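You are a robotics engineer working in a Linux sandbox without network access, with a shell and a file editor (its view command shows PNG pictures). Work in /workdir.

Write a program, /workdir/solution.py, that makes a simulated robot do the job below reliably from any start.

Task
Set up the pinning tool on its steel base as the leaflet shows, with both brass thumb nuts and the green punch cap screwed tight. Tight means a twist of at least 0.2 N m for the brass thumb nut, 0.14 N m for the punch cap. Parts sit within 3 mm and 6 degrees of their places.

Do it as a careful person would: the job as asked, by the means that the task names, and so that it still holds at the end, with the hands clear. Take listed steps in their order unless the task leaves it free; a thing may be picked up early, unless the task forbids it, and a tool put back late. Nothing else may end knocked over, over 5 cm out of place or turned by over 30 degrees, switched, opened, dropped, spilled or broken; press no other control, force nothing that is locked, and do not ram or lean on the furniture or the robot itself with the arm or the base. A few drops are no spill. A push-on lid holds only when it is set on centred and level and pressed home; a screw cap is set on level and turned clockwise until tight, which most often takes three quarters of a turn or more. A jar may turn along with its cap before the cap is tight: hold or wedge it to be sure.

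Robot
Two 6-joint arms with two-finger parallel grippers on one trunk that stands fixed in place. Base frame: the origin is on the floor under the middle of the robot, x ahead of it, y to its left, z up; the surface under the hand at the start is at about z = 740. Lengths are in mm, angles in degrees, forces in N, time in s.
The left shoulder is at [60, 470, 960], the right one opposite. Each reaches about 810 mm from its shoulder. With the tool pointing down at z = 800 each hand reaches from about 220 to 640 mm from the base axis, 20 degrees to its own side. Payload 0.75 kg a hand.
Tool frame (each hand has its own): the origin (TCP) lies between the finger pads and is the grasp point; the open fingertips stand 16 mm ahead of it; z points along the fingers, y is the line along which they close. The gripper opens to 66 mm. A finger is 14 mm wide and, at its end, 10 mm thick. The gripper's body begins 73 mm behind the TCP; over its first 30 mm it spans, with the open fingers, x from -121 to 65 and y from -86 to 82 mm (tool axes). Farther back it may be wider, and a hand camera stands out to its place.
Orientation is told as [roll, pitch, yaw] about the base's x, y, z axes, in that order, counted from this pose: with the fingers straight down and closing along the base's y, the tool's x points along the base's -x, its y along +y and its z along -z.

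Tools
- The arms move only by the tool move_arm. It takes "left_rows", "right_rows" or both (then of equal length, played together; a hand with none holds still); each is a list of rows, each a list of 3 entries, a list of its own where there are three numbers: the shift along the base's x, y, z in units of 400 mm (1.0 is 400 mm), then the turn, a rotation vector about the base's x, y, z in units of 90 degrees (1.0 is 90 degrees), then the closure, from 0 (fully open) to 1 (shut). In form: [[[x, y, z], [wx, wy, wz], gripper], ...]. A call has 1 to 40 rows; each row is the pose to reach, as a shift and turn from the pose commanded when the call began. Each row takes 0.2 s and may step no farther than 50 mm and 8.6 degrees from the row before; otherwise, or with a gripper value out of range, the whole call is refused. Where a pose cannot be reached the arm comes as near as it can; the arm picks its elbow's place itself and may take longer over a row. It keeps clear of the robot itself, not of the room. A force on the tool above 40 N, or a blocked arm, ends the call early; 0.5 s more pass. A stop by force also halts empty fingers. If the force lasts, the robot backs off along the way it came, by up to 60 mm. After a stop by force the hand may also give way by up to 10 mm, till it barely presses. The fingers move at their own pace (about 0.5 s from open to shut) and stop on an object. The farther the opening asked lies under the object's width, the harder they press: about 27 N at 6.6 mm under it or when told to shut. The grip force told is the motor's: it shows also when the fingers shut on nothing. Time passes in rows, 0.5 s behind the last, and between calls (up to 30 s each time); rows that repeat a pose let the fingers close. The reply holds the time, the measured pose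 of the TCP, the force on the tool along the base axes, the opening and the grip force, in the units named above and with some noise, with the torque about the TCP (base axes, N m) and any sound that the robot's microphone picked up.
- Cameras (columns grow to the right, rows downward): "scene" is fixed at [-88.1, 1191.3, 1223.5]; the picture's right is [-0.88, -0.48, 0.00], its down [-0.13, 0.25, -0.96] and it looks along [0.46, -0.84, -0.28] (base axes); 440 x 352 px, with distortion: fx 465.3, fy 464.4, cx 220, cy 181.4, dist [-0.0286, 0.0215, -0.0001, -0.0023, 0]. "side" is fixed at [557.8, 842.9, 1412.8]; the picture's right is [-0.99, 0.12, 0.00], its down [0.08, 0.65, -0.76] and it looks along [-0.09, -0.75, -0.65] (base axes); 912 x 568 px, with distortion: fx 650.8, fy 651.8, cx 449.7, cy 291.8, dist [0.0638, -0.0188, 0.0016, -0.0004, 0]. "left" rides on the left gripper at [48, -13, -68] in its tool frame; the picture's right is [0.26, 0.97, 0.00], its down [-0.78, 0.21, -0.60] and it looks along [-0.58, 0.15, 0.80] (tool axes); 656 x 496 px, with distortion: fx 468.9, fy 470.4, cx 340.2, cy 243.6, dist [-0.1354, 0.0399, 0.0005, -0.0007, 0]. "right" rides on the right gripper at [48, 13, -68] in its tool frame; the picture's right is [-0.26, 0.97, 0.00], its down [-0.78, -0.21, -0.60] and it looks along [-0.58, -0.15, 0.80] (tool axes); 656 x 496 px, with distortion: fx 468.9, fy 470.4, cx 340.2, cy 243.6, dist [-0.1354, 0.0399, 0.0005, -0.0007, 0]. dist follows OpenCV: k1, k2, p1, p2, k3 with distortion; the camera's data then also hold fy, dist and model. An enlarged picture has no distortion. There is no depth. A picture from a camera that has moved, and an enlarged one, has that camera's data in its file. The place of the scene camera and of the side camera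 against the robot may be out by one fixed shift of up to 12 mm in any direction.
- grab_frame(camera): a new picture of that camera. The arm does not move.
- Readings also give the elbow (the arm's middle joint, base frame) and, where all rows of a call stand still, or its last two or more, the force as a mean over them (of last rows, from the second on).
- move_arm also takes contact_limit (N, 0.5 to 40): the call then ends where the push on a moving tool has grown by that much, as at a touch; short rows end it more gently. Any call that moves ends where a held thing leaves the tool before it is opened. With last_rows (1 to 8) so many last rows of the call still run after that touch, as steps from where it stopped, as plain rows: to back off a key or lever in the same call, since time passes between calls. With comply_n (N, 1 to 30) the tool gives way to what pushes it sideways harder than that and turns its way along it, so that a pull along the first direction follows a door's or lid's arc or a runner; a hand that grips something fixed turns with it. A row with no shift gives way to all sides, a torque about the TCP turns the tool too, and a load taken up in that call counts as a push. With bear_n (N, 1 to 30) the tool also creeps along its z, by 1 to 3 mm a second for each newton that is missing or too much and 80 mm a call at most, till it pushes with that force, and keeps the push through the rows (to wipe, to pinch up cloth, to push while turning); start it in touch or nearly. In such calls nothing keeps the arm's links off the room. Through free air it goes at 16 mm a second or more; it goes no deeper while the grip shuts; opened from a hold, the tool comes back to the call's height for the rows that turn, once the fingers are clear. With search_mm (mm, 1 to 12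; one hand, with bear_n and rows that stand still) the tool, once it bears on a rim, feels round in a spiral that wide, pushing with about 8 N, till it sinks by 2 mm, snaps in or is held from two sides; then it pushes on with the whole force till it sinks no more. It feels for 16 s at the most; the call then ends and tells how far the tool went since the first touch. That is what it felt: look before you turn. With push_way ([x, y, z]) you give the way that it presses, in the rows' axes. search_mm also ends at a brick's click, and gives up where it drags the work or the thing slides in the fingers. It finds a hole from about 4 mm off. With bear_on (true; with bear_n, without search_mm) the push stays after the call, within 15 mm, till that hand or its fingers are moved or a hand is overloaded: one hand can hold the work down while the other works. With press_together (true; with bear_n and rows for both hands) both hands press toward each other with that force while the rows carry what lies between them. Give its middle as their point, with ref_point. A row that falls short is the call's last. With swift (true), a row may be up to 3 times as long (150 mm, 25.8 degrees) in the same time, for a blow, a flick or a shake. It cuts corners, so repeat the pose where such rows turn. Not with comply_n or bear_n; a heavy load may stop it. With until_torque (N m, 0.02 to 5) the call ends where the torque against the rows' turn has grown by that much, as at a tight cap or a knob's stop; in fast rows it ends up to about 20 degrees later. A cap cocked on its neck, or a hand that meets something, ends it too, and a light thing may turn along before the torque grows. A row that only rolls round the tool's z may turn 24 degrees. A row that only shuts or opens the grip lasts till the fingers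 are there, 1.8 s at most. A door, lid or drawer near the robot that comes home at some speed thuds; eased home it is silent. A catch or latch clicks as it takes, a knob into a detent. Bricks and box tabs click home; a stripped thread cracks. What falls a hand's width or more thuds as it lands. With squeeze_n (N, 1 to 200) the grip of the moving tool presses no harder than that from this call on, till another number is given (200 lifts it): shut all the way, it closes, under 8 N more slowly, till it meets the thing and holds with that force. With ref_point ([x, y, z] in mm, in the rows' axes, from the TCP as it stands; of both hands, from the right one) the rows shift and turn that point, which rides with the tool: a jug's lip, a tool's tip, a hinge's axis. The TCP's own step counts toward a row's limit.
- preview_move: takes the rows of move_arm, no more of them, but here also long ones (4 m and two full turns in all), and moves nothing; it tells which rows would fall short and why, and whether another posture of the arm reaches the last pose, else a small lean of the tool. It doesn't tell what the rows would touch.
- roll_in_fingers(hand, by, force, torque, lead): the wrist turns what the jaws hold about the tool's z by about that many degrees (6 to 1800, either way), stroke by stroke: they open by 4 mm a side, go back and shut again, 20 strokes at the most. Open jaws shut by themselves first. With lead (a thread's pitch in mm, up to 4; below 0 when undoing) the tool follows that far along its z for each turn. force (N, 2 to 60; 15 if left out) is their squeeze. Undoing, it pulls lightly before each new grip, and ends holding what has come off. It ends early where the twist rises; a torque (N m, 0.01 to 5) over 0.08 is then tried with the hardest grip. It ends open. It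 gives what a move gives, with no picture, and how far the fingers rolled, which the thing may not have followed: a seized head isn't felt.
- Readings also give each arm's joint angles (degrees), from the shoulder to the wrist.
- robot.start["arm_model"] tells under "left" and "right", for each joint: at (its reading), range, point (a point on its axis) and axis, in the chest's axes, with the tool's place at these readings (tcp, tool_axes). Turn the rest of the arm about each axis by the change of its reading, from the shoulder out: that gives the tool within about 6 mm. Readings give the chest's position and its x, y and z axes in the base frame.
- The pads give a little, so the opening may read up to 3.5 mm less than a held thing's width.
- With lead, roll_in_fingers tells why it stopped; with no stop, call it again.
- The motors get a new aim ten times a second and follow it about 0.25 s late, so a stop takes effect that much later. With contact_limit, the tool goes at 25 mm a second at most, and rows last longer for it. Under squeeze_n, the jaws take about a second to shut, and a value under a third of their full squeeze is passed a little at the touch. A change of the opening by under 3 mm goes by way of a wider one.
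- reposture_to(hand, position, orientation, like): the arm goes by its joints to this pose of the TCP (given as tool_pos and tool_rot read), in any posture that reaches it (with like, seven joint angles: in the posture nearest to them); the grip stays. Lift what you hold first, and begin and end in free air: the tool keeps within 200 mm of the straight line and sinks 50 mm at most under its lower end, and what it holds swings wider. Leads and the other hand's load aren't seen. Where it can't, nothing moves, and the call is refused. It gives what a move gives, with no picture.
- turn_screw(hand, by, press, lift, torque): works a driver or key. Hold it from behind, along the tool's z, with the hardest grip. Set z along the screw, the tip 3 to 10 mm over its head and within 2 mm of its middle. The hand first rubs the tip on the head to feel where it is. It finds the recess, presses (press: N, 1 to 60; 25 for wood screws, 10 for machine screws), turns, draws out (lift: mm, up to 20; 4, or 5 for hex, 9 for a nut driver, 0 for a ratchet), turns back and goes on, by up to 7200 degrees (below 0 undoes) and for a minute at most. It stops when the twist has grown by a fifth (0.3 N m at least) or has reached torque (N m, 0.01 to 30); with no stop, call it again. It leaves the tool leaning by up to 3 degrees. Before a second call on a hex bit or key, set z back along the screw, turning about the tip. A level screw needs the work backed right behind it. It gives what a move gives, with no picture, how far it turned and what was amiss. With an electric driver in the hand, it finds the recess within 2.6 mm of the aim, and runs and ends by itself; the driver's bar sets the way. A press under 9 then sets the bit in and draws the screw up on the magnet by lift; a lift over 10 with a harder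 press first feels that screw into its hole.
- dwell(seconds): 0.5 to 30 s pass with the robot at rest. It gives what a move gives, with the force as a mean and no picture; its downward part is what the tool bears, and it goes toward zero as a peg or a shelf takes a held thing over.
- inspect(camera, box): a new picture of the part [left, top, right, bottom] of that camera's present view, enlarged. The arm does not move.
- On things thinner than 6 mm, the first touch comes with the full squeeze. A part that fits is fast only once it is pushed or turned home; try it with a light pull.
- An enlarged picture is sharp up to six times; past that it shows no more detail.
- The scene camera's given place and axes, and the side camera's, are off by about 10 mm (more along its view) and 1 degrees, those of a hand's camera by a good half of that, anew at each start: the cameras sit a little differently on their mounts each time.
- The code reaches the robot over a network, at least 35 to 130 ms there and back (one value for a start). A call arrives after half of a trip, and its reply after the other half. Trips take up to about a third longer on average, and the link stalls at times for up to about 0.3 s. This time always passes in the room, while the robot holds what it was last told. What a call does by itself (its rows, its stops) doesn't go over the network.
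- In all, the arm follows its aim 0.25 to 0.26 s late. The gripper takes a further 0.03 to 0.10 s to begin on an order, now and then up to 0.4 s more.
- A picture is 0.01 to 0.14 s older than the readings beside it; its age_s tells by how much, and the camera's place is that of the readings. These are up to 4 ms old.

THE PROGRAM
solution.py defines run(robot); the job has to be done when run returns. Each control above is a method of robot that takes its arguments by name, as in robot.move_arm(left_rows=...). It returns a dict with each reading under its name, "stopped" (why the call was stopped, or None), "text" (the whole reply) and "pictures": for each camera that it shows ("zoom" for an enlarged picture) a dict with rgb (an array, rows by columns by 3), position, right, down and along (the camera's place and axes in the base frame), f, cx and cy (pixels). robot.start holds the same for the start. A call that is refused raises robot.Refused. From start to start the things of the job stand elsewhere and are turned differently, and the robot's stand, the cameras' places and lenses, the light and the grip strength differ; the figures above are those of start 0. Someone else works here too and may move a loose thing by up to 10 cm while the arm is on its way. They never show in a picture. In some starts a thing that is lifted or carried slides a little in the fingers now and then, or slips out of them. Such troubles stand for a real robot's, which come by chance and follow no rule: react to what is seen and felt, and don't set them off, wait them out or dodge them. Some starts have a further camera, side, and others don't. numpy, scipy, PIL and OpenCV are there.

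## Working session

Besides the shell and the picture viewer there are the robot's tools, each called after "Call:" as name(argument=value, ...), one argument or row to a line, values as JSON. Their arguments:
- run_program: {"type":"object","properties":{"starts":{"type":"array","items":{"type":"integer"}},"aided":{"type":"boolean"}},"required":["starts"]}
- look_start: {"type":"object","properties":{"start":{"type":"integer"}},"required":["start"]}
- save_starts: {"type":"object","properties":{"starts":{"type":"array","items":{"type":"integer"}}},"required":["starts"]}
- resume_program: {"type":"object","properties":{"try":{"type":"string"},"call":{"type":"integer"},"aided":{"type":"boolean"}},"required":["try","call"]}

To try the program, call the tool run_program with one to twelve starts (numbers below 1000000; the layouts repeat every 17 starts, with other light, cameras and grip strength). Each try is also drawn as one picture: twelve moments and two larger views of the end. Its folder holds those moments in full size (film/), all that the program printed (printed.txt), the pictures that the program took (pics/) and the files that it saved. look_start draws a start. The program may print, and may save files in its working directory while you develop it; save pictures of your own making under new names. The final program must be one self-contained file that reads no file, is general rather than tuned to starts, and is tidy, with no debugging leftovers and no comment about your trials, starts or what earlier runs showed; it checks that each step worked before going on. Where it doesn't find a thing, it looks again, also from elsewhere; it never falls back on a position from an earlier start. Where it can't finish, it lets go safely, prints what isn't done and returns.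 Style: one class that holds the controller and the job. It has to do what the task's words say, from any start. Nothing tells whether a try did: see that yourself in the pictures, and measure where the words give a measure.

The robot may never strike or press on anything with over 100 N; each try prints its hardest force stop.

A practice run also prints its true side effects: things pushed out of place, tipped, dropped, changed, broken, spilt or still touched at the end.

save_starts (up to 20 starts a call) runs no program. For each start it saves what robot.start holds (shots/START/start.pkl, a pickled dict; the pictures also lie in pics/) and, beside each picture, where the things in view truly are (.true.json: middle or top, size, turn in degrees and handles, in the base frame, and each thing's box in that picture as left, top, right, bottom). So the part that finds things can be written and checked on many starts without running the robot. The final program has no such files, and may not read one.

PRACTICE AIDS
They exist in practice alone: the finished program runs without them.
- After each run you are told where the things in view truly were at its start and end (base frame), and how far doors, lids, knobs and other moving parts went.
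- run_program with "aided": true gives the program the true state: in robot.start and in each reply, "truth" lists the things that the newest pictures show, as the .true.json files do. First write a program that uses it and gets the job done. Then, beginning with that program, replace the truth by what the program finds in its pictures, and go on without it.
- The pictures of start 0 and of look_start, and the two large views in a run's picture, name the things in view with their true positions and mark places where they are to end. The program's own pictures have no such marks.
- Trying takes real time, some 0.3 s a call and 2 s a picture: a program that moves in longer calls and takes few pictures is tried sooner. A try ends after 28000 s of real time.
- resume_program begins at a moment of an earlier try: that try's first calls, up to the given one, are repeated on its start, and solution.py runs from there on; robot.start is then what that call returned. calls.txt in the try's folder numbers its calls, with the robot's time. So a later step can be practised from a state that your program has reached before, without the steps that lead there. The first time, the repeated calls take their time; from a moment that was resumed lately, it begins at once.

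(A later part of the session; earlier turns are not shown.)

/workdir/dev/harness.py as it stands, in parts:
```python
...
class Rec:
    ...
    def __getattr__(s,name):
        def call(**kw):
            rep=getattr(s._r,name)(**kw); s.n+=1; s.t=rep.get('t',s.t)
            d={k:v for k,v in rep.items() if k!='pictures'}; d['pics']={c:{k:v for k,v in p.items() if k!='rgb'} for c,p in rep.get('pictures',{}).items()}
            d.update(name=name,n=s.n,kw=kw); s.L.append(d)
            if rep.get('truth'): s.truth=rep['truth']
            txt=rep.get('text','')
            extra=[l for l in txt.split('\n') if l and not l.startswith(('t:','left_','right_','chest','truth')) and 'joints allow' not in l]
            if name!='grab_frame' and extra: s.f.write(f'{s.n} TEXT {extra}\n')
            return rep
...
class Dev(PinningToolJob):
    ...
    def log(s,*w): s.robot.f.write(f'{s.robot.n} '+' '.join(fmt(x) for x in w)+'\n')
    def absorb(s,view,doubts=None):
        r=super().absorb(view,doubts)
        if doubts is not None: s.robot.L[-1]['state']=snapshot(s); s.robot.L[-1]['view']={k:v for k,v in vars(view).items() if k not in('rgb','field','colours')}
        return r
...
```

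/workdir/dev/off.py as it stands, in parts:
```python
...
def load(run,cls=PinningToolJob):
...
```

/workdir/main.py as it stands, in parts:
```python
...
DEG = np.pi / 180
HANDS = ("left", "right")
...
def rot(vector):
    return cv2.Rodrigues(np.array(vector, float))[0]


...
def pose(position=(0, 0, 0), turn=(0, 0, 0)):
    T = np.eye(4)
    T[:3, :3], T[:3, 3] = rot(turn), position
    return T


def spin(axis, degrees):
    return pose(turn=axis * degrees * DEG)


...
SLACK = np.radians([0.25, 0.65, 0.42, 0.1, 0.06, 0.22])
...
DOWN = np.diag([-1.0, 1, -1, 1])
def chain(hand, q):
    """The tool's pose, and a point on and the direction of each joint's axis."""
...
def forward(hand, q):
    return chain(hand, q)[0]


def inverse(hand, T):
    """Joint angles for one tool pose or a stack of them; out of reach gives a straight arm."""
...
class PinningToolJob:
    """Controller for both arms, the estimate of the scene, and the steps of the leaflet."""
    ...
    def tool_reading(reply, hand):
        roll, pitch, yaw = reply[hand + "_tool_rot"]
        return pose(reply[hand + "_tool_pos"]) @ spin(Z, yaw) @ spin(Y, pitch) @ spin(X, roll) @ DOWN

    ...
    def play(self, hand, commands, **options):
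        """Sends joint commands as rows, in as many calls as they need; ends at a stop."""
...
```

```bash
cd /workdir; python3 - <<'EOF'
def sub(f,a,b,n=1):
    s=open(f).read(); assert a in s,(f,a); open(f,'w').write(s.replace(a,b) if n==0 else s.replace(a,b,n))
sub('dev/harness.py',"'chest','truth'))","'chest','truth','stops so far'))")
sub('dev/harness.py',"    def absorb(s,view","""    def play(s,hand,commands,*a,**k):
        r=super().play(hand,commands,*a,**k); arm=s.arms[hand]
        s.robot.L[-1]['ctl']=dict(hand=hand,command=commands[-1].copy(),q=arm.q.copy(),aim=arm.aim.copy(),bias=arm.bias.copy(),side=arm.side.copy(),off=arm.offset+arm.wander,held=arm.held and arm.held.name)
        return r
    def absorb(s,view""")
EOF
cat > dev/jt.py <<'EOF'
from off import *
def track(run,prev=None):
    """rebuild commands from rows"""
    L=pickle.load(open(f'runs/{run}/log.pkl','rb')); return L
run,ck,a,b=sys.argv[1],sys.argv[2],int(sys.argv[3]),int(sys.argv[4])
d=pickle.load(open(ck,'rb')); cmd={h:d['arms'][h].command for h in HANDS}
np.set_printoptions(precision=2,suppress=True,linewidth=200,formatter={'float':lambda x:f'{x:6.2f}'})
prev=None
for e in track(run):
    if e['name']!='move_arm': continue
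    for h in HANDS:
        if h+'_rows' in e['kw']:
            r=e['kw'][h+'_rows'][-1]; T=forward(h,cmd[h]); T[:3,3]+=np.array(r[0])*400; T[:3,:3]=rot(np.array(r[1])*90*DEG)@T[:3,:3]
            q=inverse(h,PinningToolJob.tool_reading(e,h)); c=inverse(h,T); dc=c-cmd[h]; cmd[h]=q if e['stopped'] else c
            if a<=e['n']<=b: print(e['n'],len(e['kw'][h+'_rows']),f"w{e[h+'_width']:4.0f}",'dc',np.degrees(dc[:5]),'dq',np.degrees((q-prev)[:5]),'c-q',np.degrees((c-q)[:5]),e[h+'_tool_pos'],e[h+'_ft_force'])
            prev=q
EOF
python3 dev/jt.py 016_start9 runs/014_start9/ck_304.pkl 333 384
```

```text
333 8 w  37 dc [  0.94   1.51   3.04  -1.78  -4.98] dq [  0.21   1.62   2.94  -1.35  -4.54] c-q [  0.72  -1.29   3.26  -1.63  -2.92] [429.9, 70.7, 812.2] [-0.3, -1.1, 0.3]
334 2 w  37 dc [  0.27  -1.49   0.45  -0.49  -0.69] dq [  0.20   0.02   0.85  -0.34  -1.17] c-q [  0.78  -2.80   2.85  -1.77  -2.43] [430.2, 71.6, 807.8] [3.2, -3.0, -1.1]
335 1 w  37 dc [  0.01  -0.35  -0.00   0.00   0.00] dq [  0.07  -0.09  -0.02  -0.19   0.19] c-q [  0.73  -3.06   2.88  -1.58  -2.62] [430.0, 71.8, 808.8] [0.9, -2.2, -0.9]
336 1 w  37 dc [  0.05  -0.16  -0.95   0.00   0.00] dq [  0.02  -0.45  -0.17   0.05  -0.14] c-q [  0.75  -2.78   2.10  -1.63  -2.49] [432.0, 70.2, 813.9] [0.1, -0.3, -1.0]
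337 4 w  26 dc [ -0.00   0.00  -0.00  -0.00   0.00] dq [  0.12   0.06  -0.24  -0.16   0.34] c-q [  0.63  -2.84   2.34  -1.47  -2.83] [432.4, 70.7, 814.5] [-1.8, 1.5, -0.1]
338 25 w  26 dc [  0.00   0.00  -0.00  -0.00   0.00] dq [  0.92  -0.87   1.79  -2.81  -1.78] c-q [ -0.30  -1.97   0.54   1.33  -1.04] [431.8, 71.0, 814.5] [-2.6, 1.6, -5.2]
339 2 w  37 dc [  0.00   0.00  -0.00   0.00   0.00] dq [ -0.01   0.02  -0.88   0.03   0.10] c-q [ -0.29  -1.99   1.43   1.30  -1.15] [434.8, 68.0, 818.7] [1.0, -0.8, -0.8]
340 25 w  37 dc [ -0.00  -0.00   0.00   0.00  -0.00] dq [ -0.29  -0.33  -0.46   2.77   0.88] c-q [  0.01  -1.65   1.88  -1.47  -2.02] [439.1, 72.4, 823.6] [-1.0, 0.5, -0.5]
341 4 w  37 dc [ -0.21   1.88   0.30   0.00  -0.30] dq [ -0.26   0.97  -0.07   0.04  -0.14] c-q [  0.06  -0.75   2.25  -1.51  -2.18] [436.3, 71.9, 814.6] [0.4, 0.3, 0.8]
342 1 w  37 dc [ -0.36   0.40  -0.17  -0.00   0.60] dq [ -0.40   0.49  -0.02   0.02   0.46] c-q [  0.11  -0.84   2.09  -1.53  -2.04] [431.6, 71.3, 810.0] [-0.9, 0.7, -0.1]
343 4 w  26 dc [  0.00   0.00   0.00   0.00   0.00] dq [ -0.06   0.16  -0.19   0.04   0.12] c-q [  0.16  -1.00   2.28  -1.57  -2.16] [431.4, 70.9, 809.4] [-0.7, 2.2, 1.2]
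344 25 w  26 dc [  0.00   0.00  -0.00  -0.00   0.00] dq [  0.96  -0.49   1.21  -2.55  -1.39] c-q [ -0.80  -0.51   1.07   0.99  -0.78] [432.1, 71.5, 808.6] [0.5, 0.7, 0.2]
345 2 w  36 dc [  0.00   0.00   0.00   0.00   0.00] dq [  0.05   0.05  -0.09  -0.17   0.43] c-q [ -0.85  -0.56   1.16   1.15  -1.21] [431.2, 72.2, 808.6] [-1.3, 0.7, 0.9]
346 25 w  36 dc [ -0.00  -0.00   0.00   0.00  -0.00] dq [ -0.97   0.53  -0.77   2.80   1.00] c-q [  0.12  -1.09   1.93  -1.65  -2.21] [430.3, 73.0, 806.8] [-1.3, 2.5, 0.1]
347 2 w  36 dc [  0.69  -1.65   0.34   0.00   0.00] dq [  0.06   0.01  -0.01  -0.06   0.15] c-q [  0.75  -2.75   2.28  -1.58  -2.36] [430.2, 73.6, 806.8] [-0.2, -0.8, -1.1]
348 1 w  36 dc [ -0.08  -0.07  -0.38   0.00   0.00] dq [  0.04  -0.07  -0.38  -0.05  -0.27] c-q [  0.63  -2.75   2.28  -1.54  -2.09] [432.6, 71.5, 809.3] [1.8, -1.8, -1.5]
349 4 w  27 dc [  0.00   0.00   0.00   0.00   0.00] dq [  0.01  -0.04   0.03  -0.00   0.00] c-q [  0.62  -2.72   2.26  -1.53  -2.09] [432.6, 71.6, 809.5] [0.9, -1.2, -2.3]
350 25 w  26 dc [  0.00  -0.00   0.00  -0.00  -0.00] dq [  0.74  -0.81   1.63  -2.81  -1.67] c-q [ -0.12  -1.91   0.62   1.27  -0.42] [430.9, 70.5, 809.7] [0.9, -1.1, -2.6]
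351 2 w  36 dc [  0.00   0.00   0.00   0.00  -0.00] dq [  0.28  -0.03  -0.00  -0.14   0.23] c-q [ -0.40  -1.88   0.62   1.41  -0.65] [432.0, 72.5, 810.0] [-0.2, 0.7, -0.5]
352 25 w  36 dc [ -0.00   0.00  -0.00   0.00   0.00] dq [ -0.52  -0.33  -1.04   3.13   1.38] c-q [  0.13  -1.55   1.66  -1.71  -2.03] [436.5, 75.2, 817.7] [-1.8, 1.7, -0.7]
353 2 w  36 dc [  0.25   1.50   0.48  -0.00   0.00] dq [  0.01   0.84  -0.21  -0.10   0.22] c-q [  0.36  -0.88   2.35  -1.61  -2.25] [435.1, 76.3, 810.8] [-1.1, 1.0, 0.0]
354 1 w  36 dc [ -0.53   0.34  -0.38  -0.00  -0.00] dq [ -0.03   0.62  -0.12   0.00   0.11] c-q [ -0.14  -1.16   2.09  -1.62  -2.36] [433.9, 77.1, 805.5] [-1.4, 3.2, 0.0]
355 2 w  36 dc [ -0.52  -1.42  -0.35   0.00   0.00] dq [ -0.72   0.01  -0.47  -0.14   0.08] c-q [  0.07  -2.60   2.21  -1.48  -2.44] [430.1, 70.5, 807.7] [-0.4, 0.1, -1.3]
356 4 w  27 dc [  0.00   0.00   0.00   0.00   0.00] dq [ -0.01  -0.02  -0.01   0.00   0.02] c-q [  0.08  -2.58   2.22  -1.48  -2.47] [430.0, 70.4, 807.9] [0.4, -0.1, -0.4]
357 25 w  27 dc [  0.00  -0.00   0.00  -0.00  -0.00] dq [  1.11  -0.98   1.87  -2.35  -1.97] c-q [ -1.03  -1.60   0.35   0.87  -0.50] [432.1, 72.6, 808.5] [0.9, 0.5, -3.7]
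358 2 w  37 dc [  0.00   0.00   0.00  -0.00   0.00] dq [ -0.19   0.06  -0.29  -0.13   0.42] c-q [ -0.84  -1.65   0.64   1.00  -0.92] [430.4, 71.1, 809.4] [-1.5, 0.7, -0.6]
359 25 w  37 dc [ -0.00   0.00  -0.00   0.00   0.00] dq [ -0.90  -0.13  -1.02   2.61   1.02] c-q [  0.06  -1.52   1.66  -1.61  -1.94] [431.6, 69.7, 815.2] [-1.4, 2.6, -0.9]
360 4 w  37 dc [  1.28   1.19   0.74  -0.00   0.00] dq [  0.63   0.74   0.24  -0.07   0.24] c-q [  0.72  -1.08   2.17  -1.55  -2.18] [433.0, 76.5, 807.0] [-0.9, 1.0, 0.5]
361 1 w  37 dc [ -0.92   0.17  -0.54   0.00   0.00] dq [ -0.32   0.29  -0.35   0.06  -0.08] c-q [  0.11  -1.20   1.98  -1.61  -2.10] [431.9, 73.6, 805.9] [-0.8, 1.1, 0.4]
362 2 w  37 dc [ -0.19  -1.42  -0.15   0.00   0.00] dq [ -0.20   0.00  -0.03   0.04   0.12] c-q [  0.12  -2.62   1.86  -1.65  -2.22] [430.4, 72.6, 806.0] [0.7, 0.2, -1.1]
363 4 w  26 dc [  0.00   0.00   0.00  -0.00   0.00] dq [ -0.16  -0.07   0.05   0.13  -0.24] c-q [  0.28  -2.55   1.81  -1.77  -1.99] [430.1, 71.3, 806.4] [0.3, -0.5, -0.9]
364 25 w  26 dc [  0.00  -0.00   0.00  -0.00  -0.00] dq [  1.03  -0.64   1.31  -2.80  -1.42] c-q [ -0.75  -1.92   0.50   1.03  -0.57] [430.6, 71.8, 806.5] [0.9, 0.1, -2.9]
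365 2 w  36 dc [  0.00   0.00   0.00   0.00  -0.00] dq [  0.03  -0.04  -0.87  -0.09   1.00] c-q [ -0.77  -1.87   1.37   1.12  -1.58] [431.4, 70.8, 811.2] [-1.3, 1.0, 0.4]
366 25 w  36 dc [ -0.00   0.00  -0.00   0.00   0.00] dq [ -0.94  -0.34  -0.83   2.78   0.97] c-q [  0.17  -1.54   2.20  -1.66  -2.55] [432.5, 69.8, 818.0] [-2.2, 2.8, 0.6]
367 4 w  36 dc [  0.00   1.48   1.48  -0.00  -1.15] dq [  0.02   0.59   1.70  -0.18  -1.87] c-q [  0.14  -0.64   1.98  -1.48  -1.83] [429.5, 72.5, 804.1] [1.0, -1.2, 1.2]
368 2 w  36 dc [  1.24   0.31  -1.98  -0.00   1.10] dq [  0.88   0.76  -2.03   0.06   1.68] c-q [  0.51  -1.09   2.03  -1.54  -2.41] [437.7, 76.2, 806.8] [-2.9, 3.7, 0.6]
369 2 w  36 dc [ -1.20  -1.39   0.92   0.00   0.00] dq [ -0.69   0.03   0.06  -0.06   0.04] c-q [  0.01  -2.51   2.89  -1.48  -2.44] [432.4, 71.9, 806.2] [3.4, -3.0, -0.9]
370 4 w  27 dc [  0.00  -0.00   0.00  -0.00   0.00] dq [ -0.08  -0.08   0.22   0.23  -0.11] c-q [  0.09  -2.43   2.67  -1.71  -2.33] [432.0, 72.3, 805.9] [3.5, -2.4, -0.2]
371 25 w  27 dc [  0.00  -0.00   0.00  -0.00  -0.00] dq [  0.60  -0.88   1.82  -2.85  -1.81] c-q [ -0.51  -1.55   0.85   1.14  -0.52] [429.0, 70.4, 805.9] [0.6, -0.2, -3.0]
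372 2 w  37 dc [  0.00   0.00  -0.00   0.00   0.00] dq [  0.02   0.01  -0.36  -0.05   0.76] c-q [ -0.53  -1.55   1.22   1.19  -1.28] [428.5, 70.9, 807.6] [-1.5, 1.2, 0.3]
373 25 w  37 dc [ -0.00   0.00  -0.00   0.00   0.00] dq [ -0.64  -0.10  -0.71   2.84   0.84] c-q [  0.11  -1.46   1.93  -1.65  -2.12] [431.3, 72.5, 811.5] [-1.1, 0.6, -0.2]
374 2 w  37 dc [  0.34   1.21   0.03  -0.00   0.00] dq [  0.00   0.74  -0.06  -0.10  -0.07] c-q [  0.44  -0.98   2.01  -1.55  -2.05] [430.1, 73.3, 804.8] [-1.8, 1.6, 0.6]
375 1 w  37 dc [ -0.05   0.06  -0.39  -0.00  -0.00] dq [ -0.00   0.21  -0.25  -0.03   0.25] c-q [  0.39  -1.14   1.87  -1.52  -2.30] [429.9, 73.3, 804.0] [-2.2, 2.0, -0.4]
376 2 w  37 dc [ -0.05  -1.29  -0.44   0.00   0.00] dq [ -0.03   0.05  -0.91   0.16   0.38] c-q [  0.38  -2.47   2.35  -1.68  -2.68] [432.4, 71.0, 808.0] [0.1, -0.7, -0.7]
377 4 w  26 dc [ -0.00  -0.00   0.00  -0.00  -0.00] dq [  0.08  -0.12   0.22   0.07   0.09] c-q [  0.30  -2.35   2.13  -1.75  -2.78] [432.3, 72.5, 808.1] [-1.4, 2.5, 1.0]
378 25 w  26 dc [  0.00  -0.00   0.00  -0.00  -0.00] dq [  0.55  -0.80   1.67  -2.89  -1.75] c-q [ -0.25  -1.55   0.46   1.14  -1.02] [429.1, 69.9, 808.0] [-2.5, 2.9, -2.1]
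379 2 w  36 dc [  0.00  -0.00   0.00   0.00   0.00] dq [ -0.01   0.01  -0.19   0.04  -0.01] c-q [ -0.24  -1.56   0.64   1.10  -1.02] [429.8, 69.2, 808.8] [-0.2, 0.7, -0.3]
380 25 w  36 dc [ -0.00   0.00  -0.00   0.00   0.00] dq [ -0.29  -0.07  -1.87   2.71   1.53] c-q [  0.05  -1.49   2.51  -1.60  -2.54] [437.2, 70.2, 818.2] [-0.8, 2.2, 1.0]
381 4 w  36 dc [  0.17   1.17   1.94  -0.00  -1.31] dq [ -0.03  -0.39   1.12   0.14  -1.58] c-q [  0.25   0.07   3.33  -1.75  -2.28] [437.8, 69.9, 816.4] [1.5, -1.4, 14.7]
382 1 w  36 dc [ -0.34   0.94  -0.91  -0.00   0.74] dq [  0.01   0.15  -0.30  -0.02   0.36] c-q [ -0.10   0.85   2.72  -1.73  -1.90] [437.8, 70.0, 816.4] [-0.6, 2.4, 17.6]
383 2 w  36 dc [ -0.33   0.62   1.29  -0.00   0.00] dq [  0.00   0.06  -0.07   0.04   0.10] c-q [ -0.43   1.41   4.08  -1.77  -2.00] [437.8, 70.2, 816.2] [5.2, -2.8, 23.5]
384 4 w   4 dc [  0.00   0.00  -0.00   0.00   0.00] dq [  0.07  -0.44   0.81   0.22   0.52] c-q [ -0.51   1.86   3.28  -1.99  -2.51] [435.4, 74.7, 816.4] [1.7, -2.1, 2.4]
```

```bash
cd /workdir; python3 dev/jt.py 014_start9 runs/012_start9/ck_188.pkl 236 290 | cut -c1-175
```

```text
236 25 w  37 dc [ -0.00  -0.00   0.00   0.00  -0.00] dq [  0.01   0.04  -0.18   0.18  -0.55] c-q [  0.14  -0.61  -0.66  -0.21   0.04] [426.5, 181.6, 805.9] [-2.4, 1.5, 0.3]
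237 1 w  37 dc [ -0.50  -1.19   0.87   0.00   0.00] dq [  0.02   0.03   0.35  -0.23  -0.29] c-q [ -0.37  -1.82  -0.14   0.02   0.34] [425.2, 182.0, 804.2] [3.1, -1.8, -1.4]
238 1 w  37 dc [ -0.09  -0.28   0.23   0.00   0.00] dq [ -0.10  -0.14   0.26  -0.00  -0.12] c-q [ -0.36  -1.96  -0.17   0.02   0.46] [424.0, 181.9, 804.2] [3.0, -1.4, -1.1]
239 4 w  26 dc [  0.00  -0.00  -0.00   0.00   0.00] dq [ -0.10  -0.01  -0.02   0.16   0.06] c-q [ -0.26  -1.96  -0.16  -0.14   0.40] [423.7, 181.7, 804.3] [4.6, -3.1, -1.6]
240 25 w  26 dc [ -0.00  -0.00   0.00   0.00  -0.00] dq [  0.06  -0.06   0.21   0.01  -0.29] c-q [ -0.32  -1.90  -0.36  -0.15   0.69] [423.9, 182.2, 803.9] [4.4, -3.9, -6.0]
241 2 w  37 dc [  0.00   0.00   0.00   0.00   0.00] dq [  0.03   0.05  -0.04  -0.01   0.30] c-q [ -0.35  -1.94  -0.32  -0.14   0.40] [423.3, 182.9, 803.7] [-0.5, -0.1, 0.1]
242 25 w  37 dc [  0.00   0.00  -0.00  -0.00   0.00] dq [ -0.21  -0.30   0.03  -0.10   0.16] c-q [ -0.14  -1.64  -0.36  -0.04   0.23] [422.1, 181.3, 806.0] [2.8, -1.0, -1.5]
243 1 w  37 dc [  0.62   1.57  -1.02  -0.00  -0.00] dq [  0.14   0.31  -0.40   0.06   0.17] c-q [  0.35  -0.39  -0.98  -0.10   0.06] [423.8, 181.6, 805.2] [-1.8, 1.9, 0.2]
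244 4 w  26 dc [  0.00   0.00   0.00   0.00  -0.00] dq [  0.03   0.17  -0.23   0.01   0.28] c-q [  0.31  -0.56  -0.75  -0.11  -0.22] [424.0, 181.8, 804.8] [-2.8, 1.3, 0.1]
245 25 w  26 dc [ -0.00  -0.00   0.00   0.00  -0.00] dq [  0.08   0.08  -0.02  -0.09   0.02] c-q [  0.23  -0.64  -0.73  -0.01  -0.24] [424.1, 182.2, 804.2] [-2.1, -0.4, 0.4]
246 2 w  37 dc [  0.00  -0.00   0.00   0.00  -0.00] dq [  0.01   0.04  -0.06   0.13  -0.07] c-q [  0.22  -0.69  -0.67  -0.14  -0.16] [424.8, 182.3, 804.1] [-0.8, -0.5, 0.3]
248 25 w  37 dc [  0.00   0.00  -0.00  -0.00   0.00] dq [  0.01   0.03  -0.09  -0.04   0.06] c-q [  0.21  -0.72  -0.59  -0.11  -0.22] [425.0, 182.1, 804.2] [-1.6, 0.4, 0.4]
249 1 w  37 dc [ -0.58  -1.37   1.02  -0.00   0.43] dq [ -0.03  -0.17   0.67   0.10  -0.11] c-q [ -0.35  -1.93  -0.24  -0.21   0.32] [422.3, 184.3, 802.7] [2.3, -2.0, -1.2]
250 1 w  37 dc [ -0.12   0.02  -1.29   0.00   0.00] dq [ -0.00  -0.04  -0.92  -0.24   0.55] c-q [ -0.46  -1.87  -0.61   0.03  -0.23] [425.1, 181.2, 807.0] [-0.6, 0.4, -0.9]
251 1 w  37 dc [ -0.02  -0.18   1.56  -0.00  -0.84] dq [ -0.02  -0.15   1.29  -0.06  -1.59] c-q [ -0.47  -1.90  -0.35   0.08   0.51] [423.1, 182.5, 802.6] [2.4, -1.9, -0.3]
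252 4 w  26 dc [  0.00   0.00   0.00  -0.00  -0.00] dq [ -0.10  -0.01  -0.00   0.11  -0.03] c-q [ -0.37  -1.88  -0.35  -0.02   0.55] [422.9, 182.0, 802.7] [4.4, -3.0, -2.6]
253 25 w  26 dc [ -0.00  -0.00   0.00   0.00  -0.00] dq [  0.18  -0.06   0.21   0.00  -0.23] c-q [ -0.55  -1.82  -0.56  -0.03   0.77] [423.5, 183.4, 802.3] [6.4, -4.1, -6.3]
254 2 w  37 dc [  0.00  -0.00  -0.00   0.00   0.00] dq [ -0.00   0.02  -0.10  -0.00   0.38] c-q [ -0.55  -1.84  -0.45  -0.02   0.39] [422.9, 183.8, 802.6] [-0.8, 0.3, -0.1]
255 25 w  37 dc [  0.00   0.00  -0.00  -0.00   0.00] dq [ -0.33  -0.27   0.12  -0.10   0.19] c-q [ -0.21  -1.57  -0.57   0.07   0.20] [420.5, 181.9, 804.3] [2.2, -1.6, -0.8]
256 1 w  37 dc [  0.76   1.41  -1.17  -0.00  -0.00] dq [  0.22   0.28  -0.83   0.10   0.27] c-q [  0.32  -0.43  -0.91  -0.03  -0.07] [424.7, 181.3, 805.6] [-1.8, 1.3, 0.6]
257 4 w  26 dc [ -0.00   0.00   0.00  -0.00   0.00] dq [  0.06   0.02   0.02   0.07   0.28] c-q [  0.26  -0.45  -0.93  -0.10  -0.35] [424.2, 182.5, 805.4] [-6.3, 3.8, 4.9]
258 25 w  26 dc [ -0.00  -0.00   0.00   0.00  -0.00] dq [ -0.13   0.05   0.07  -0.20  -0.03] c-q [  0.39  -0.50  -1.00   0.11  -0.32] [422.8, 181.5, 804.7] [-7.0, 3.1, 2.4]
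259 2 w  37 dc [  0.00   0.00   0.00   0.00   0.00] dq [  0.02   0.02  -0.09   0.13  -0.02] c-q [  0.37  -0.52  -0.91  -0.02  -0.30] [423.6, 181.6, 804.9] [2.0, -1.6, -0.5]
260 25 w  37 dc [  0.00   0.00  -0.00  -0.00   0.00] dq [  0.01   0.05  -0.16   0.32  -0.37] c-q [  0.36  -0.57  -0.76  -0.35   0.07] [425.9, 181.1, 805.1] [-1.2, 1.2, 0.5]
261 1 w  37 dc [ -0.65  -1.34   1.09   0.00  -0.00] dq [  0.05  -0.05   0.42  -0.37  -0.08] c-q [ -0.34  -1.86  -0.09   0.02   0.15] [423.7, 182.0, 803.7] [2.8, -1.7, -0.2]
262 4 w  26 dc [ -0.00   0.00   0.00   0.00  -0.00] dq [  0.01  -0.15   0.19   0.00  -0.03] c-q [ -0.35  -1.71  -0.28   0.02   0.18] [423.2, 182.5, 804.1] [5.3, -1.9, -0.1]
263 25 w  26 dc [ -0.00  -0.00   0.00   0.00  -0.00] dq [ -0.03   0.02   0.10   0.05  -0.22] c-q [ -0.32  -1.73  -0.38  -0.03   0.40] [423.2, 182.4, 803.5] [4.6, -2.7, -1.7]
264 2 w  37 dc [ -0.00   0.00   0.00  -0.00   0.00] dq [ -0.01   0.01  -0.01  -0.00   0.31] c-q [ -0.30  -1.74  -0.37  -0.03   0.09] [422.3, 182.9, 803.5] [-1.2, 0.9, -0.3]
266 25 w  37 dc [  0.00   0.00  -0.00  -0.00   0.00] dq [ -0.11  -0.08  -0.03   0.13   0.18] c-q [ -0.19  -1.66  -0.34  -0.16  -0.08] [421.8, 182.6, 804.3] [1.1, -0.9, -1.7]
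267 1 w  37 dc [  0.47   1.36  -1.04  -0.00  -0.00] dq [  0.04   0.07  -0.20  -0.23  -0.22] c-q [  0.24  -0.37  -1.18   0.08   0.14] [423.1, 181.2, 804.6] [-1.1, 2.0, 0.3]
268 4 w  26 dc [ -0.00   0.00   0.00  -0.00  -0.00] dq [ -0.01   0.01  -0.07   0.28   0.27] c-q [  0.25  -0.37  -1.11  -0.21  -0.13] [423.1, 182.1, 804.8] [-4.5, 3.5, 2.0]
269 25 w  26 dc [ -0.00  -0.00   0.00   0.00  -0.00] dq [  0.15   0.21  -0.26  -0.31   0.31] c-q [  0.09  -0.58  -0.85   0.10  -0.43] [423.4, 182.3, 804.3] [-3.4, 0.7, -0.7]
270 2 w  37 dc [ -0.00   0.00   0.00   0.00  -0.00] dq [ -0.04   0.04  -0.01   0.25  -0.22] c-q [  0.13  -0.62  -0.84  -0.15  -0.21] [424.2, 182.2, 804.0] [1.2, 0.5, -0.2]
272 25 w  37 dc [  0.00   0.00  -0.00  -0.00   0.00] dq [ -0.00   0.02  -0.16   0.04  -0.38] c-q [  0.13  -0.64  -0.68  -0.18   0.17] [426.1, 180.9, 804.5] [-1.1, 2.3, 0.4]
273 1 w  37 dc [ -0.55  -1.34   0.94   0.00   0.00] dq [ -0.27  -0.13   0.40  -0.05   0.07] c-q [ -0.15  -1.85  -0.14  -0.13   0.10] [422.7, 180.6, 803.8] [2.8, -1.4, -1.1]
274 1 w  37 dc [  0.66  -0.10  -0.86   0.00  -0.00] dq [  0.06   0.03  -0.53  -0.09   0.37] c-q [  0.45  -1.97  -0.47  -0.04  -0.26] [424.5, 179.5, 805.9] [-0.6, 0.9, -1.0]
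275 1 w  37 dc [  0.14   0.02   0.99  -0.00  -0.00] dq [  0.38  -0.03   0.24  -0.11  -0.16] c-q [  0.21  -1.93   0.28   0.07  -0.10] [425.5, 182.2, 805.1] [2.4, -1.0, -0.7]
276 4 w  26 dc [  0.00   0.00   0.00   0.00  -0.00] dq [  0.03  -0.02   0.02   0.22   0.14] c-q [  0.18  -1.90   0.26  -0.15  -0.24] [425.6, 183.2, 805.2] [1.9, -2.4, 0.4]
277 25 w  26 dc [ -0.00  -0.00   0.00   0.00  -0.00] dq [ -0.38  -0.20   0.53  -0.48  -0.50] c-q [  0.56  -1.70  -0.27   0.33   0.26] [422.0, 180.4, 804.6] [0.5, -2.3, 0.1]
278 2 w  37 dc [  0.00   0.00   0.00   0.00  -0.00] dq [  0.23  -0.07   0.06   0.12   0.32] c-q [  0.33  -1.63  -0.33   0.21  -0.06] [422.3, 182.9, 804.9] [1.0, -0.6, -1.1]
280 25 w  37 dc [  0.00   0.00  -0.00  -0.00   0.00] dq [  0.18  -0.09   0.07   0.18  -0.38] c-q [  0.15  -1.54  -0.40   0.03   0.32] [424.4, 183.8, 805.3] [1.8, -1.8, -0.9]
281 1 w  37 dc [ -0.85   1.21  -0.55  -0.00  -0.00] dq [ -0.30   0.01  -0.03  -0.00   0.00] c-q [ -0.40  -0.35  -0.92   0.03   0.32] [423.0, 181.8, 805.3] [-1.3, 1.0, 0.5]
282 4 w  26 dc [  0.00   0.00   0.00   0.00   0.00] dq [ -0.03   0.07   0.06   0.05  -0.04] c-q [ -0.37  -0.41  -0.99  -0.02   0.36] [422.6, 182.0, 804.5] [-1.7, 2.0, 4.0]
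283 25 w  26 dc [ -0.00  -0.00   0.00   0.00  -0.00] dq [  0.08   0.20  -0.35   0.03   0.61] c-q [ -0.45  -0.62  -0.63  -0.05  -0.26] [422.7, 182.8, 804.4] [-0.3, 0.2, -2.2]
285 3 w  26 dc [  0.00  -0.00   0.00   0.00  -0.00] dq [ -0.04  -0.01   0.04   0.11  -0.07] c-q [  0.04   0.01  -0.04  -0.11   0.07] [422.7, 182.8, 804.3] [0.1, 0.2, 2.0]
286 3 w  26 dc [  0.00   0.00   0.00   0.00   0.00] dq [  0.00  -0.03   0.06  -0.03  -0.11] c-q [  0.04   0.04  -0.10  -0.07   0.18] [422.7, 182.7, 804.3] [0.6, -0.4, -0.4]
287 3 w  26 dc [  0.00   0.00   0.00   0.00   0.00] dq [  0.00   0.03  -0.06   0.02   0.06] c-q [  0.04   0.01  -0.05  -0.09   0.12] [422.8, 182.7, 804.3] [0.4, -0.2, 1.7]
289 3 w  26 dc [  0.00   0.00   0.00   0.00   0.00] dq [  0.10   0.01  -0.01  -0.29  -0.06] c-q [ -0.06   0.00  -0.03   0.20   0.18] [423.0, 182.5, 804.3] [0.1, -0.1, 2.0]
290 3 w  26 dc [  0.00   0.00   0.00   0.00   0.00] dq [ -0.01  -0.03   0.03   0.01   0.02] c-q [ -0.05   0.04  -0.07   0.19   0.15] [422.8, 182.6, 804.4] [-1.9, -0.1, -4.1]
```

```bash
cd /workdir; cat > dev/sag.py <<'EOF'
from off import *
def chainlog(parts):
    L=[]
    for run,last in parts: L+=[e for e in pickle.load(open(f'runs/{run}/log.pkl','rb')) if e.get('n',0)<=last and 'name' in e]
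    return L
def rebuild(L,onstop=None):
    cmd={}; out=[]; prev={}; side={h:np.zeros(6) for h in HANDS}
    for e in L:
        if e['name']=='reposture_to':
            h=e['kw']['hand']; r,p,y=e['kw']['orientation']; cmd[h]=pose(e['kw']['position'])@spin(Z,y)@spin(Y,p)@spin(X,r)@DOWN; prev[h]=inverse(h,PinningToolJob.tool_reading(e,h))
        if e['name']!='move_arm': continue
        for h in HANDS:
            if h+'_rows' in e['kw'] and h in cmd:
                rows=e['kw'][h+'_rows']; cs=[inverse(h,cmd[h])]
                for r in rows:
                    T=cmd[h].copy(); T[:3,3]+=np.array(r[0])*400; T[:3,:3]=rot(np.array(r[1])*90*DEG)@T[:3,:3]; cs.append(inverse(h,T))
                q=inverse(h,PinningToolJob.tool_reading(e,h)); cs=np.array(cs)
                # play operator for the friction side
                for d in np.diff(cs,axis=0): side[h]=np.clip(side[h]+d/SLACK,-1,1)
                o=Record(n=e['n'],hand=h,c=cs[-1],c0=cs[0],q=q,q0=prev[h],side=side[h].copy(),width=e[h+'_width'],grip=e[h+'_gripper_force'],force=np.array(e[h+'_ft_force']),stopped=e['stopped'],rows=len(rows),cs=cs)
                out.append(o); cmd[h]=T; prev[h]=q
                if e['stopped']: cmd[h]=forward(h,onstop(o) if onstop else q)
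    return out
def regress(h,q):
    T,P,A=chain(h,q); R=T[:3,:3]
    lever=lambda p,n=6: np.r_[(np.cross(A,p-P)@Z)[:n],np.zeros(6-n)]
    cols=[lever(P[4])/1000]+[np.r_[0,0,0,0,0,0]+np.cross(A,R[:,k])@Z for k in range(3)]
    return np.array(cols).T,P,A,T
if __name__=='__main__':
  for name,parts in dict(s9=[('011_start9',160),('012_start9',188),('014_start9',282)],s6=[('010_start6',999)],s9b=[('010_start9',999)]).items():
    O=[o for o in rebuild(chainlog(parts)) if o.grip<5 and not o.stopped]
    for h in HANDS:
        S=[o for o in O if o.hand==h]
        if len(S)<8: continue
        print(name,h,len(S))
        for j in range(6):
            A=[]
            for o in S:
                G,P,Ax,T=regress(h,o.q); up=np.cross(Ax[j],P[2]-P[1])@Z/300*(j==1); fo=np.cross(Ax[j],P[3]-P[2])@Z/300*(j in(1,2))
                A.append([1,o.side[j],up,fo,*G[j,1:]])
            A=np.array(A); y=np.degrees([o.c[j]-o.q[j] for o in S]); x=np.linalg.solve(A.T@A+.01*np.eye(7),A.T@y)
            print('  j',j,'const,side,up,fore,x,y,z',x,'rms',(y-A@x).std().round(2),'of',y.std().round(2))
EOF
python3 dev/sag.py
```

```text
s9 left 97
  j 0 const,side,up,fore,x,y,z [-0.02  0.27  0.    0.    0.    0.    0.  ] rms 0.11 of 0.27
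  j 1 const,side,up,fore,x,y,z [-0.29  0.65  0.71  0.4   0.09 -0.02  0.02] rms 0.2 of 0.68
  j 2 const,side,up,fore,x,y,z [-0.4   0.36  0.    0.21  0.03  0.01  0.43] rms 0.23 of 0.43
  j 3 const,side,up,fore,x,y,z [ 0.    0.06  0.    0.   -0.02 -0.04  0.22] rms 0.14 of 0.15
  j 4 const,side,up,fore,x,y,z [0.05 0.07 0.   0.   0.04 0.05 0.21] rms 0.22 of 0.23
  j 5 const,side,up,fore,x,y,z [-0.02  0.27  0.    0.   -1.48  0.34  0.  ] rms 0.23 of 0.35
s9 right 20
  j 0 const,side,up,fore,x,y,z [-0.02  0.28  0.    0.    0.    0.    0.  ] rms 0.1 of 0.26
  j 1 const,side,up,fore,x,y,z [ 1.12  0.68  1.13  1.47 -0.12 -0.08 -0.03] rms 0.27 of 0.74
  j 2 const,side,up,fore,x,y,z [-0.15  0.52  0.    0.39  0.13 -0.28 -0.1 ] rms 0.22 of 0.58
  j 3 const,side,up,fore,x,y,z [-0.01  0.01  0.    0.    0.01  0.07  0.76] rms 0.13 of 0.16
  j 4 const,side,up,fore,x,y,z [-0.01  0.19  0.    0.   -0.12  0.12  0.19] rms 0.26 of 0.34
  j 5 const,side,up,fore,x,y,z [ 0.02  0.36  0.    0.   -2.17 -0.25  0.  ] rms 0.22 of 0.41
s6 left 8
  j 0 const,side,up,fore,x,y,z [0.   0.37 0.   0.   0.   0.   0.  ] rms 0.09 of 0.33
  j 1 const,side,up,fore,x,y,z [-0.36  0.53  0.31  0.44 -0.31  0.07  0.28] rms 0.09 of 0.66
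  j 2 const,side,up,fore,x,y,z [-0.37  0.45  0.    0.4   0.31 -0.2   0.38] rms 0.09 of 0.54
  j 3 const,side,up,fore,x,y,z [ 0.03 -0.01  0.    0.   -0.03 -0.05  0.05] rms 0.07 of 0.07
  j 4 const,side,up,fore,x,y,z [ 0.25  0.05  0.    0.   -0.25  0.41 -0.26] rms 0.09 of 0.18
  j 5 const,side,up,fore,x,y,z [ 0.01  0.38  0.    0.   -0.03 -0.33  0.  ] rms 0.2 of 0.42
s9b left 8
  j 0 const,side,up,fore,x,y,z [0.06 0.32 0.   0.   0.   0.   0.  ] rms 0.13 of 0.3
  j 1 const,side,up,fore,x,y,z [-0.6   0.81  0.34  0.57  0.3  -0.37 -0.1 ] rms 0.07 of 0.73
  j 2 const,side,up,fore,x,y,z [-0.04  0.74  0.    0.23 -0.4   0.53 -0.15] rms 0.17 of 0.64
  j 3 const,side,up,fore,x,y,z [-0.08  0.08  0.    0.   -0.02  0.06 -0.11] rms 0.08 of 0.13
  j 4 const,side,up,fore,x,y,z [-0.32  0.21  0.    0.    0.37 -0.52 -0.34] rms 0.13 of 0.2
  j 5 const,side,up,fore,x,y,z [-0.04  0.34  0.    0.   -0.61 -0.39  0.  ] rms 0.23 of 0.41
```

```bash
cd /workdir; cat > dev/sag2.py <<'EOF'
from sag import *
from scipy.optimize import least_squares
def model(o):
    G,P,Ax,T=regress(o.hand,o.q); up=np.cross(Ax[1],P[2]-P[1])@Z/300; fo=np.cross(Ax[1],P[3]-P[2])@Z/300
    return np.radians(np.array([.27,.65,.36,.06,.07,.27])*o.side+[0,-.29+.71*up+.4*fo,-.4+.21*fo+.43*G[2,3],0,.05+.2*G[4,3],0])
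def solve(parts,stop,last,fixed={}):
    L=[e for e in chainlog(parts) if e['n']<=last]
    def run(x): return rebuild(L,lambda o:o.q+np.radians(x) if o.n==stop else o.q+np.radians(fixed.get(o.n,np.zeros(6))))
    f=lambda x:np.degrees([o.c-o.q-model(o) for o in run(x) if o.n>stop and o.grip<5 and o.hand=='left' and not o.stopped and abs(o.force[2])<5]).ravel()
    r=least_squares(f,np.zeros(6),loss='soft_l1',f_scale=.3,diff_step=None,x_scale=1,max_nfev=6)
    o=[o for o in run(r.x) if o.n==stop][0]
    print('stop',stop,'offset',r.x,'rms',f(np.zeros(6)).std().round(2),'->',r.fun.std().round(2),'\n   c0-q0',np.degrees(o.c0-o.q0),'c0-q',np.degrees(o.c0-o.q),'bias',np.degrees(model(Record(**{**vars(o),'side':0*o.side}))))
    return r.x
P=[('011_start9',160),('012_start9',188),('014_start9',304)]
x=solve(P+[('016_start9',999)],283,380)
solve(P+[('016_start9',999)],384,509,{283:x})
solve(P+[('015_start9',999)],283,369)
solve(P+[('015_start9',999)],370,397,{283:x})
EOF
python3 dev/sag2.py
```

```text
stop 283 offset [ 0.08 -0.74 -0.63 -0.06 -0.09 -0.83] rms 1.61 -> 0.24 
   c0-q0 [-0.37 -0.41 -0.99 -0.02  0.36 -0.18] c0-q [ -0.45  -0.62  -0.63  -0.05  -0.26 -82.04] bias [ 0.   -1.14 -0.57  0.    0.05  0.  ]
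stop 384 offset [ 0.25 -1.12 -0.56  0.01  0.51  0.11] rms 1.31 -> 0.67 
   c0-q0 [-0.82  1.84  1.37 -0.17  0.17 -0.08] c0-q [-0.89  2.28  0.56 -0.4  -0.35  0.12] bias [ 0.   -1.29 -0.6   0.    0.05  0.  ]
stop 283 offset [ 0.06 -0.71 -0.72 -0.02  0.12 -1.11] rms 0.52 -> 0.18 
   c0-q0 [-0.37 -0.41 -0.99 -0.02  0.36 -0.18] c0-q [ -0.45  -0.62  -0.63  -0.05  -0.26 -82.04] bias [ 0.   -1.14 -0.57  0.    0.05  0.  ]
stop 370 offset [-0.06 -0.9  -0.52 -0.18  0.09  0.34] rms 0.52 -> 0.25 
   c0-q0 [ 0.46 -1.61 -0.86  0.12  0.08  1.2 ] c0-q [ 1.2  -1.51 -0.16  0.21  0.41 -0.49] bias [ 0.   -1.15 -0.58  0.    0.05  0.  ]
```

```bash
cd /workdir; cat > dev/sag3.py <<'EOF'
from sag import *
def levers(o):
    T,P,A=chain(o.hand,o.q); return -(np.cross(A,T[:3,3]-P)@Z)/600, -(np.cross(A,P[4]-P)@Z)/600
P=[('011_start9',160),('012_start9',188),('014_start9',282)]
for name,parts in dict(s9=P,s6=[('010_start6',999)],s9b=[('010_start9',999)]).items():
  O=[o for o in rebuild(chainlog(parts)) if not o.stopped]
  for mode,gain in [('const',.8),('const',.4),('model',.8),('model',.5),('model',.3),('model',.15),('rls',0)]:
    E=[];EZ=[]
    for h in HANDS:
        b=np.zeros(6); th=np.array([[0,s,g] for s,g in zip(np.degrees(SLACK),[0,-1.3,-.8,0,0,0])]); Pm=np.array([np.diag([.2,.15,.3])**2]*6)
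        for o in O:
            if o.hand!=h or o.grip>5: continue
            moved=np.abs(o.q-o.q0)>.12*DEG; moved&=np.abs(o.c-o.c0)>.05*DEG
            y=np.degrees(o.c-o.q); lv=levers(o)[0]
            if mode=='rls':
                F=np.c_[np.ones(6),o.side,lv]; e=y-(F*th).sum(1)
                for j in np.nonzero(moved)[0]:
                    Pm[j,0,0]+=.04**2; k=Pm[j]@F[j]/(F[j]@Pm[j]@F[j]+.2**2); th[j]+=k*e[j]; Pm[j]-=np.outer(k,F[j]@Pm[j])
            else:
                e=y-np.degrees(SLACK)*o.side-b-(lv*[0,-1.3,-.8,0,0,0] if mode=='model' else 0); b=b+gain*e*moved
            E.append(np.where(moved,e,np.nan))
            T,Pt,A=chain(h,o.q); EZ.append(np.cross(A,T[:3,3]-Pt).T@np.radians(np.where(moved,e,0)))
    print(name,mode,gain,np.sqrt(np.nanmean(np.array(E)**2,0)),'xyz',np.sqrt((np.array(EZ)**2).mean(0)), th[1:3].ravel() if mode=='rls' else '')
EOF
python3 dev/sag3.py
```

```text
s9 const 0.8 [0.13 0.44 0.35 0.21 0.3  0.36] xyz [1.14 0.91 2.62] 
s9 const 0.4 [0.12 0.42 0.31 0.18 0.25 0.31] xyz [1.01 0.82 2.64] 
s9 model 0.8 [0.13 0.27 0.34 0.21 0.3  0.36] xyz [1.02 0.83 1.51] 
s9 model 0.5 [0.12 0.25 0.3  0.19 0.26 0.32] xyz [0.91 0.75 1.4 ] 
s9 model 0.3 [0.11 0.24 0.28 0.17 0.25 0.3 ] xyz [0.85 0.71 1.32] 
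s9 model 0.15 [0.11 0.23 0.27 0.17 0.24 0.29] xyz [0.81 0.67 1.26] 
s9 rls 0 [0.11 0.24 0.28 0.17 0.24 0.26] xyz [0.86 0.74 1.17] [ 0.2   0.64 -1.64 -0.07  0.51 -0.79]
s6 const 0.8 [0.2  0.44 0.31 0.24 0.23 0.38] xyz [1.47 0.78 3.61] 
s6 const 0.4 [0.18 0.53 0.34 0.18 0.19 0.32] xyz [1.54 0.75 4.77] 
s6 model 0.8 [0.2  0.22 0.23 0.24 0.23 0.38] xyz [1.02 0.73 1.54] 
s6 model 0.5 [0.18 0.2  0.22 0.19 0.2  0.34] xyz [0.96 0.73 1.31] 
s6 model 0.3 [0.17 0.2  0.22 0.17 0.18 0.31] xyz [0.95 0.73 1.25] 
s6 model 0.15 [0.16 0.2  0.22 0.16 0.17 0.29] xyz [0.97 0.72 1.35] 
s6 rls 0 [0.15 0.23 0.2  0.13 0.18 0.28] xyz [0.85 0.77 1.21] [ 0.    0.65 -1.3   0.    0.42 -0.8 ]
s9b const 0.8 [0.21 0.33 0.51 0.1  0.26 0.43] xyz [1.52 1.55 3.63] 
s9b const 0.4 [0.18 0.45 0.49 0.1  0.22 0.34] xyz [1.32 1.38 4.87] 
s9b model 0.8 [0.21 0.22 0.46 0.1  0.26 0.43] xyz [1.26 1.5  0.88] 
s9b model 0.5 [0.19 0.19 0.41 0.1  0.23 0.36] xyz [0.99 1.33 0.89] 
s9b model 0.3 [0.17 0.17 0.38 0.1  0.22 0.32] xyz [0.85 1.25 0.96] 
s9b model 0.15 [0.16 0.17 0.37 0.09 0.21 0.3 ] xyz [0.76 1.2  1.14] 
s9b rls 0 [0.17 0.2  0.38 0.1  0.26 0.32] xyz [0.69 1.26 0.98] [ 0.    0.65 -1.3   0.    0.42 -0.8 ]
```

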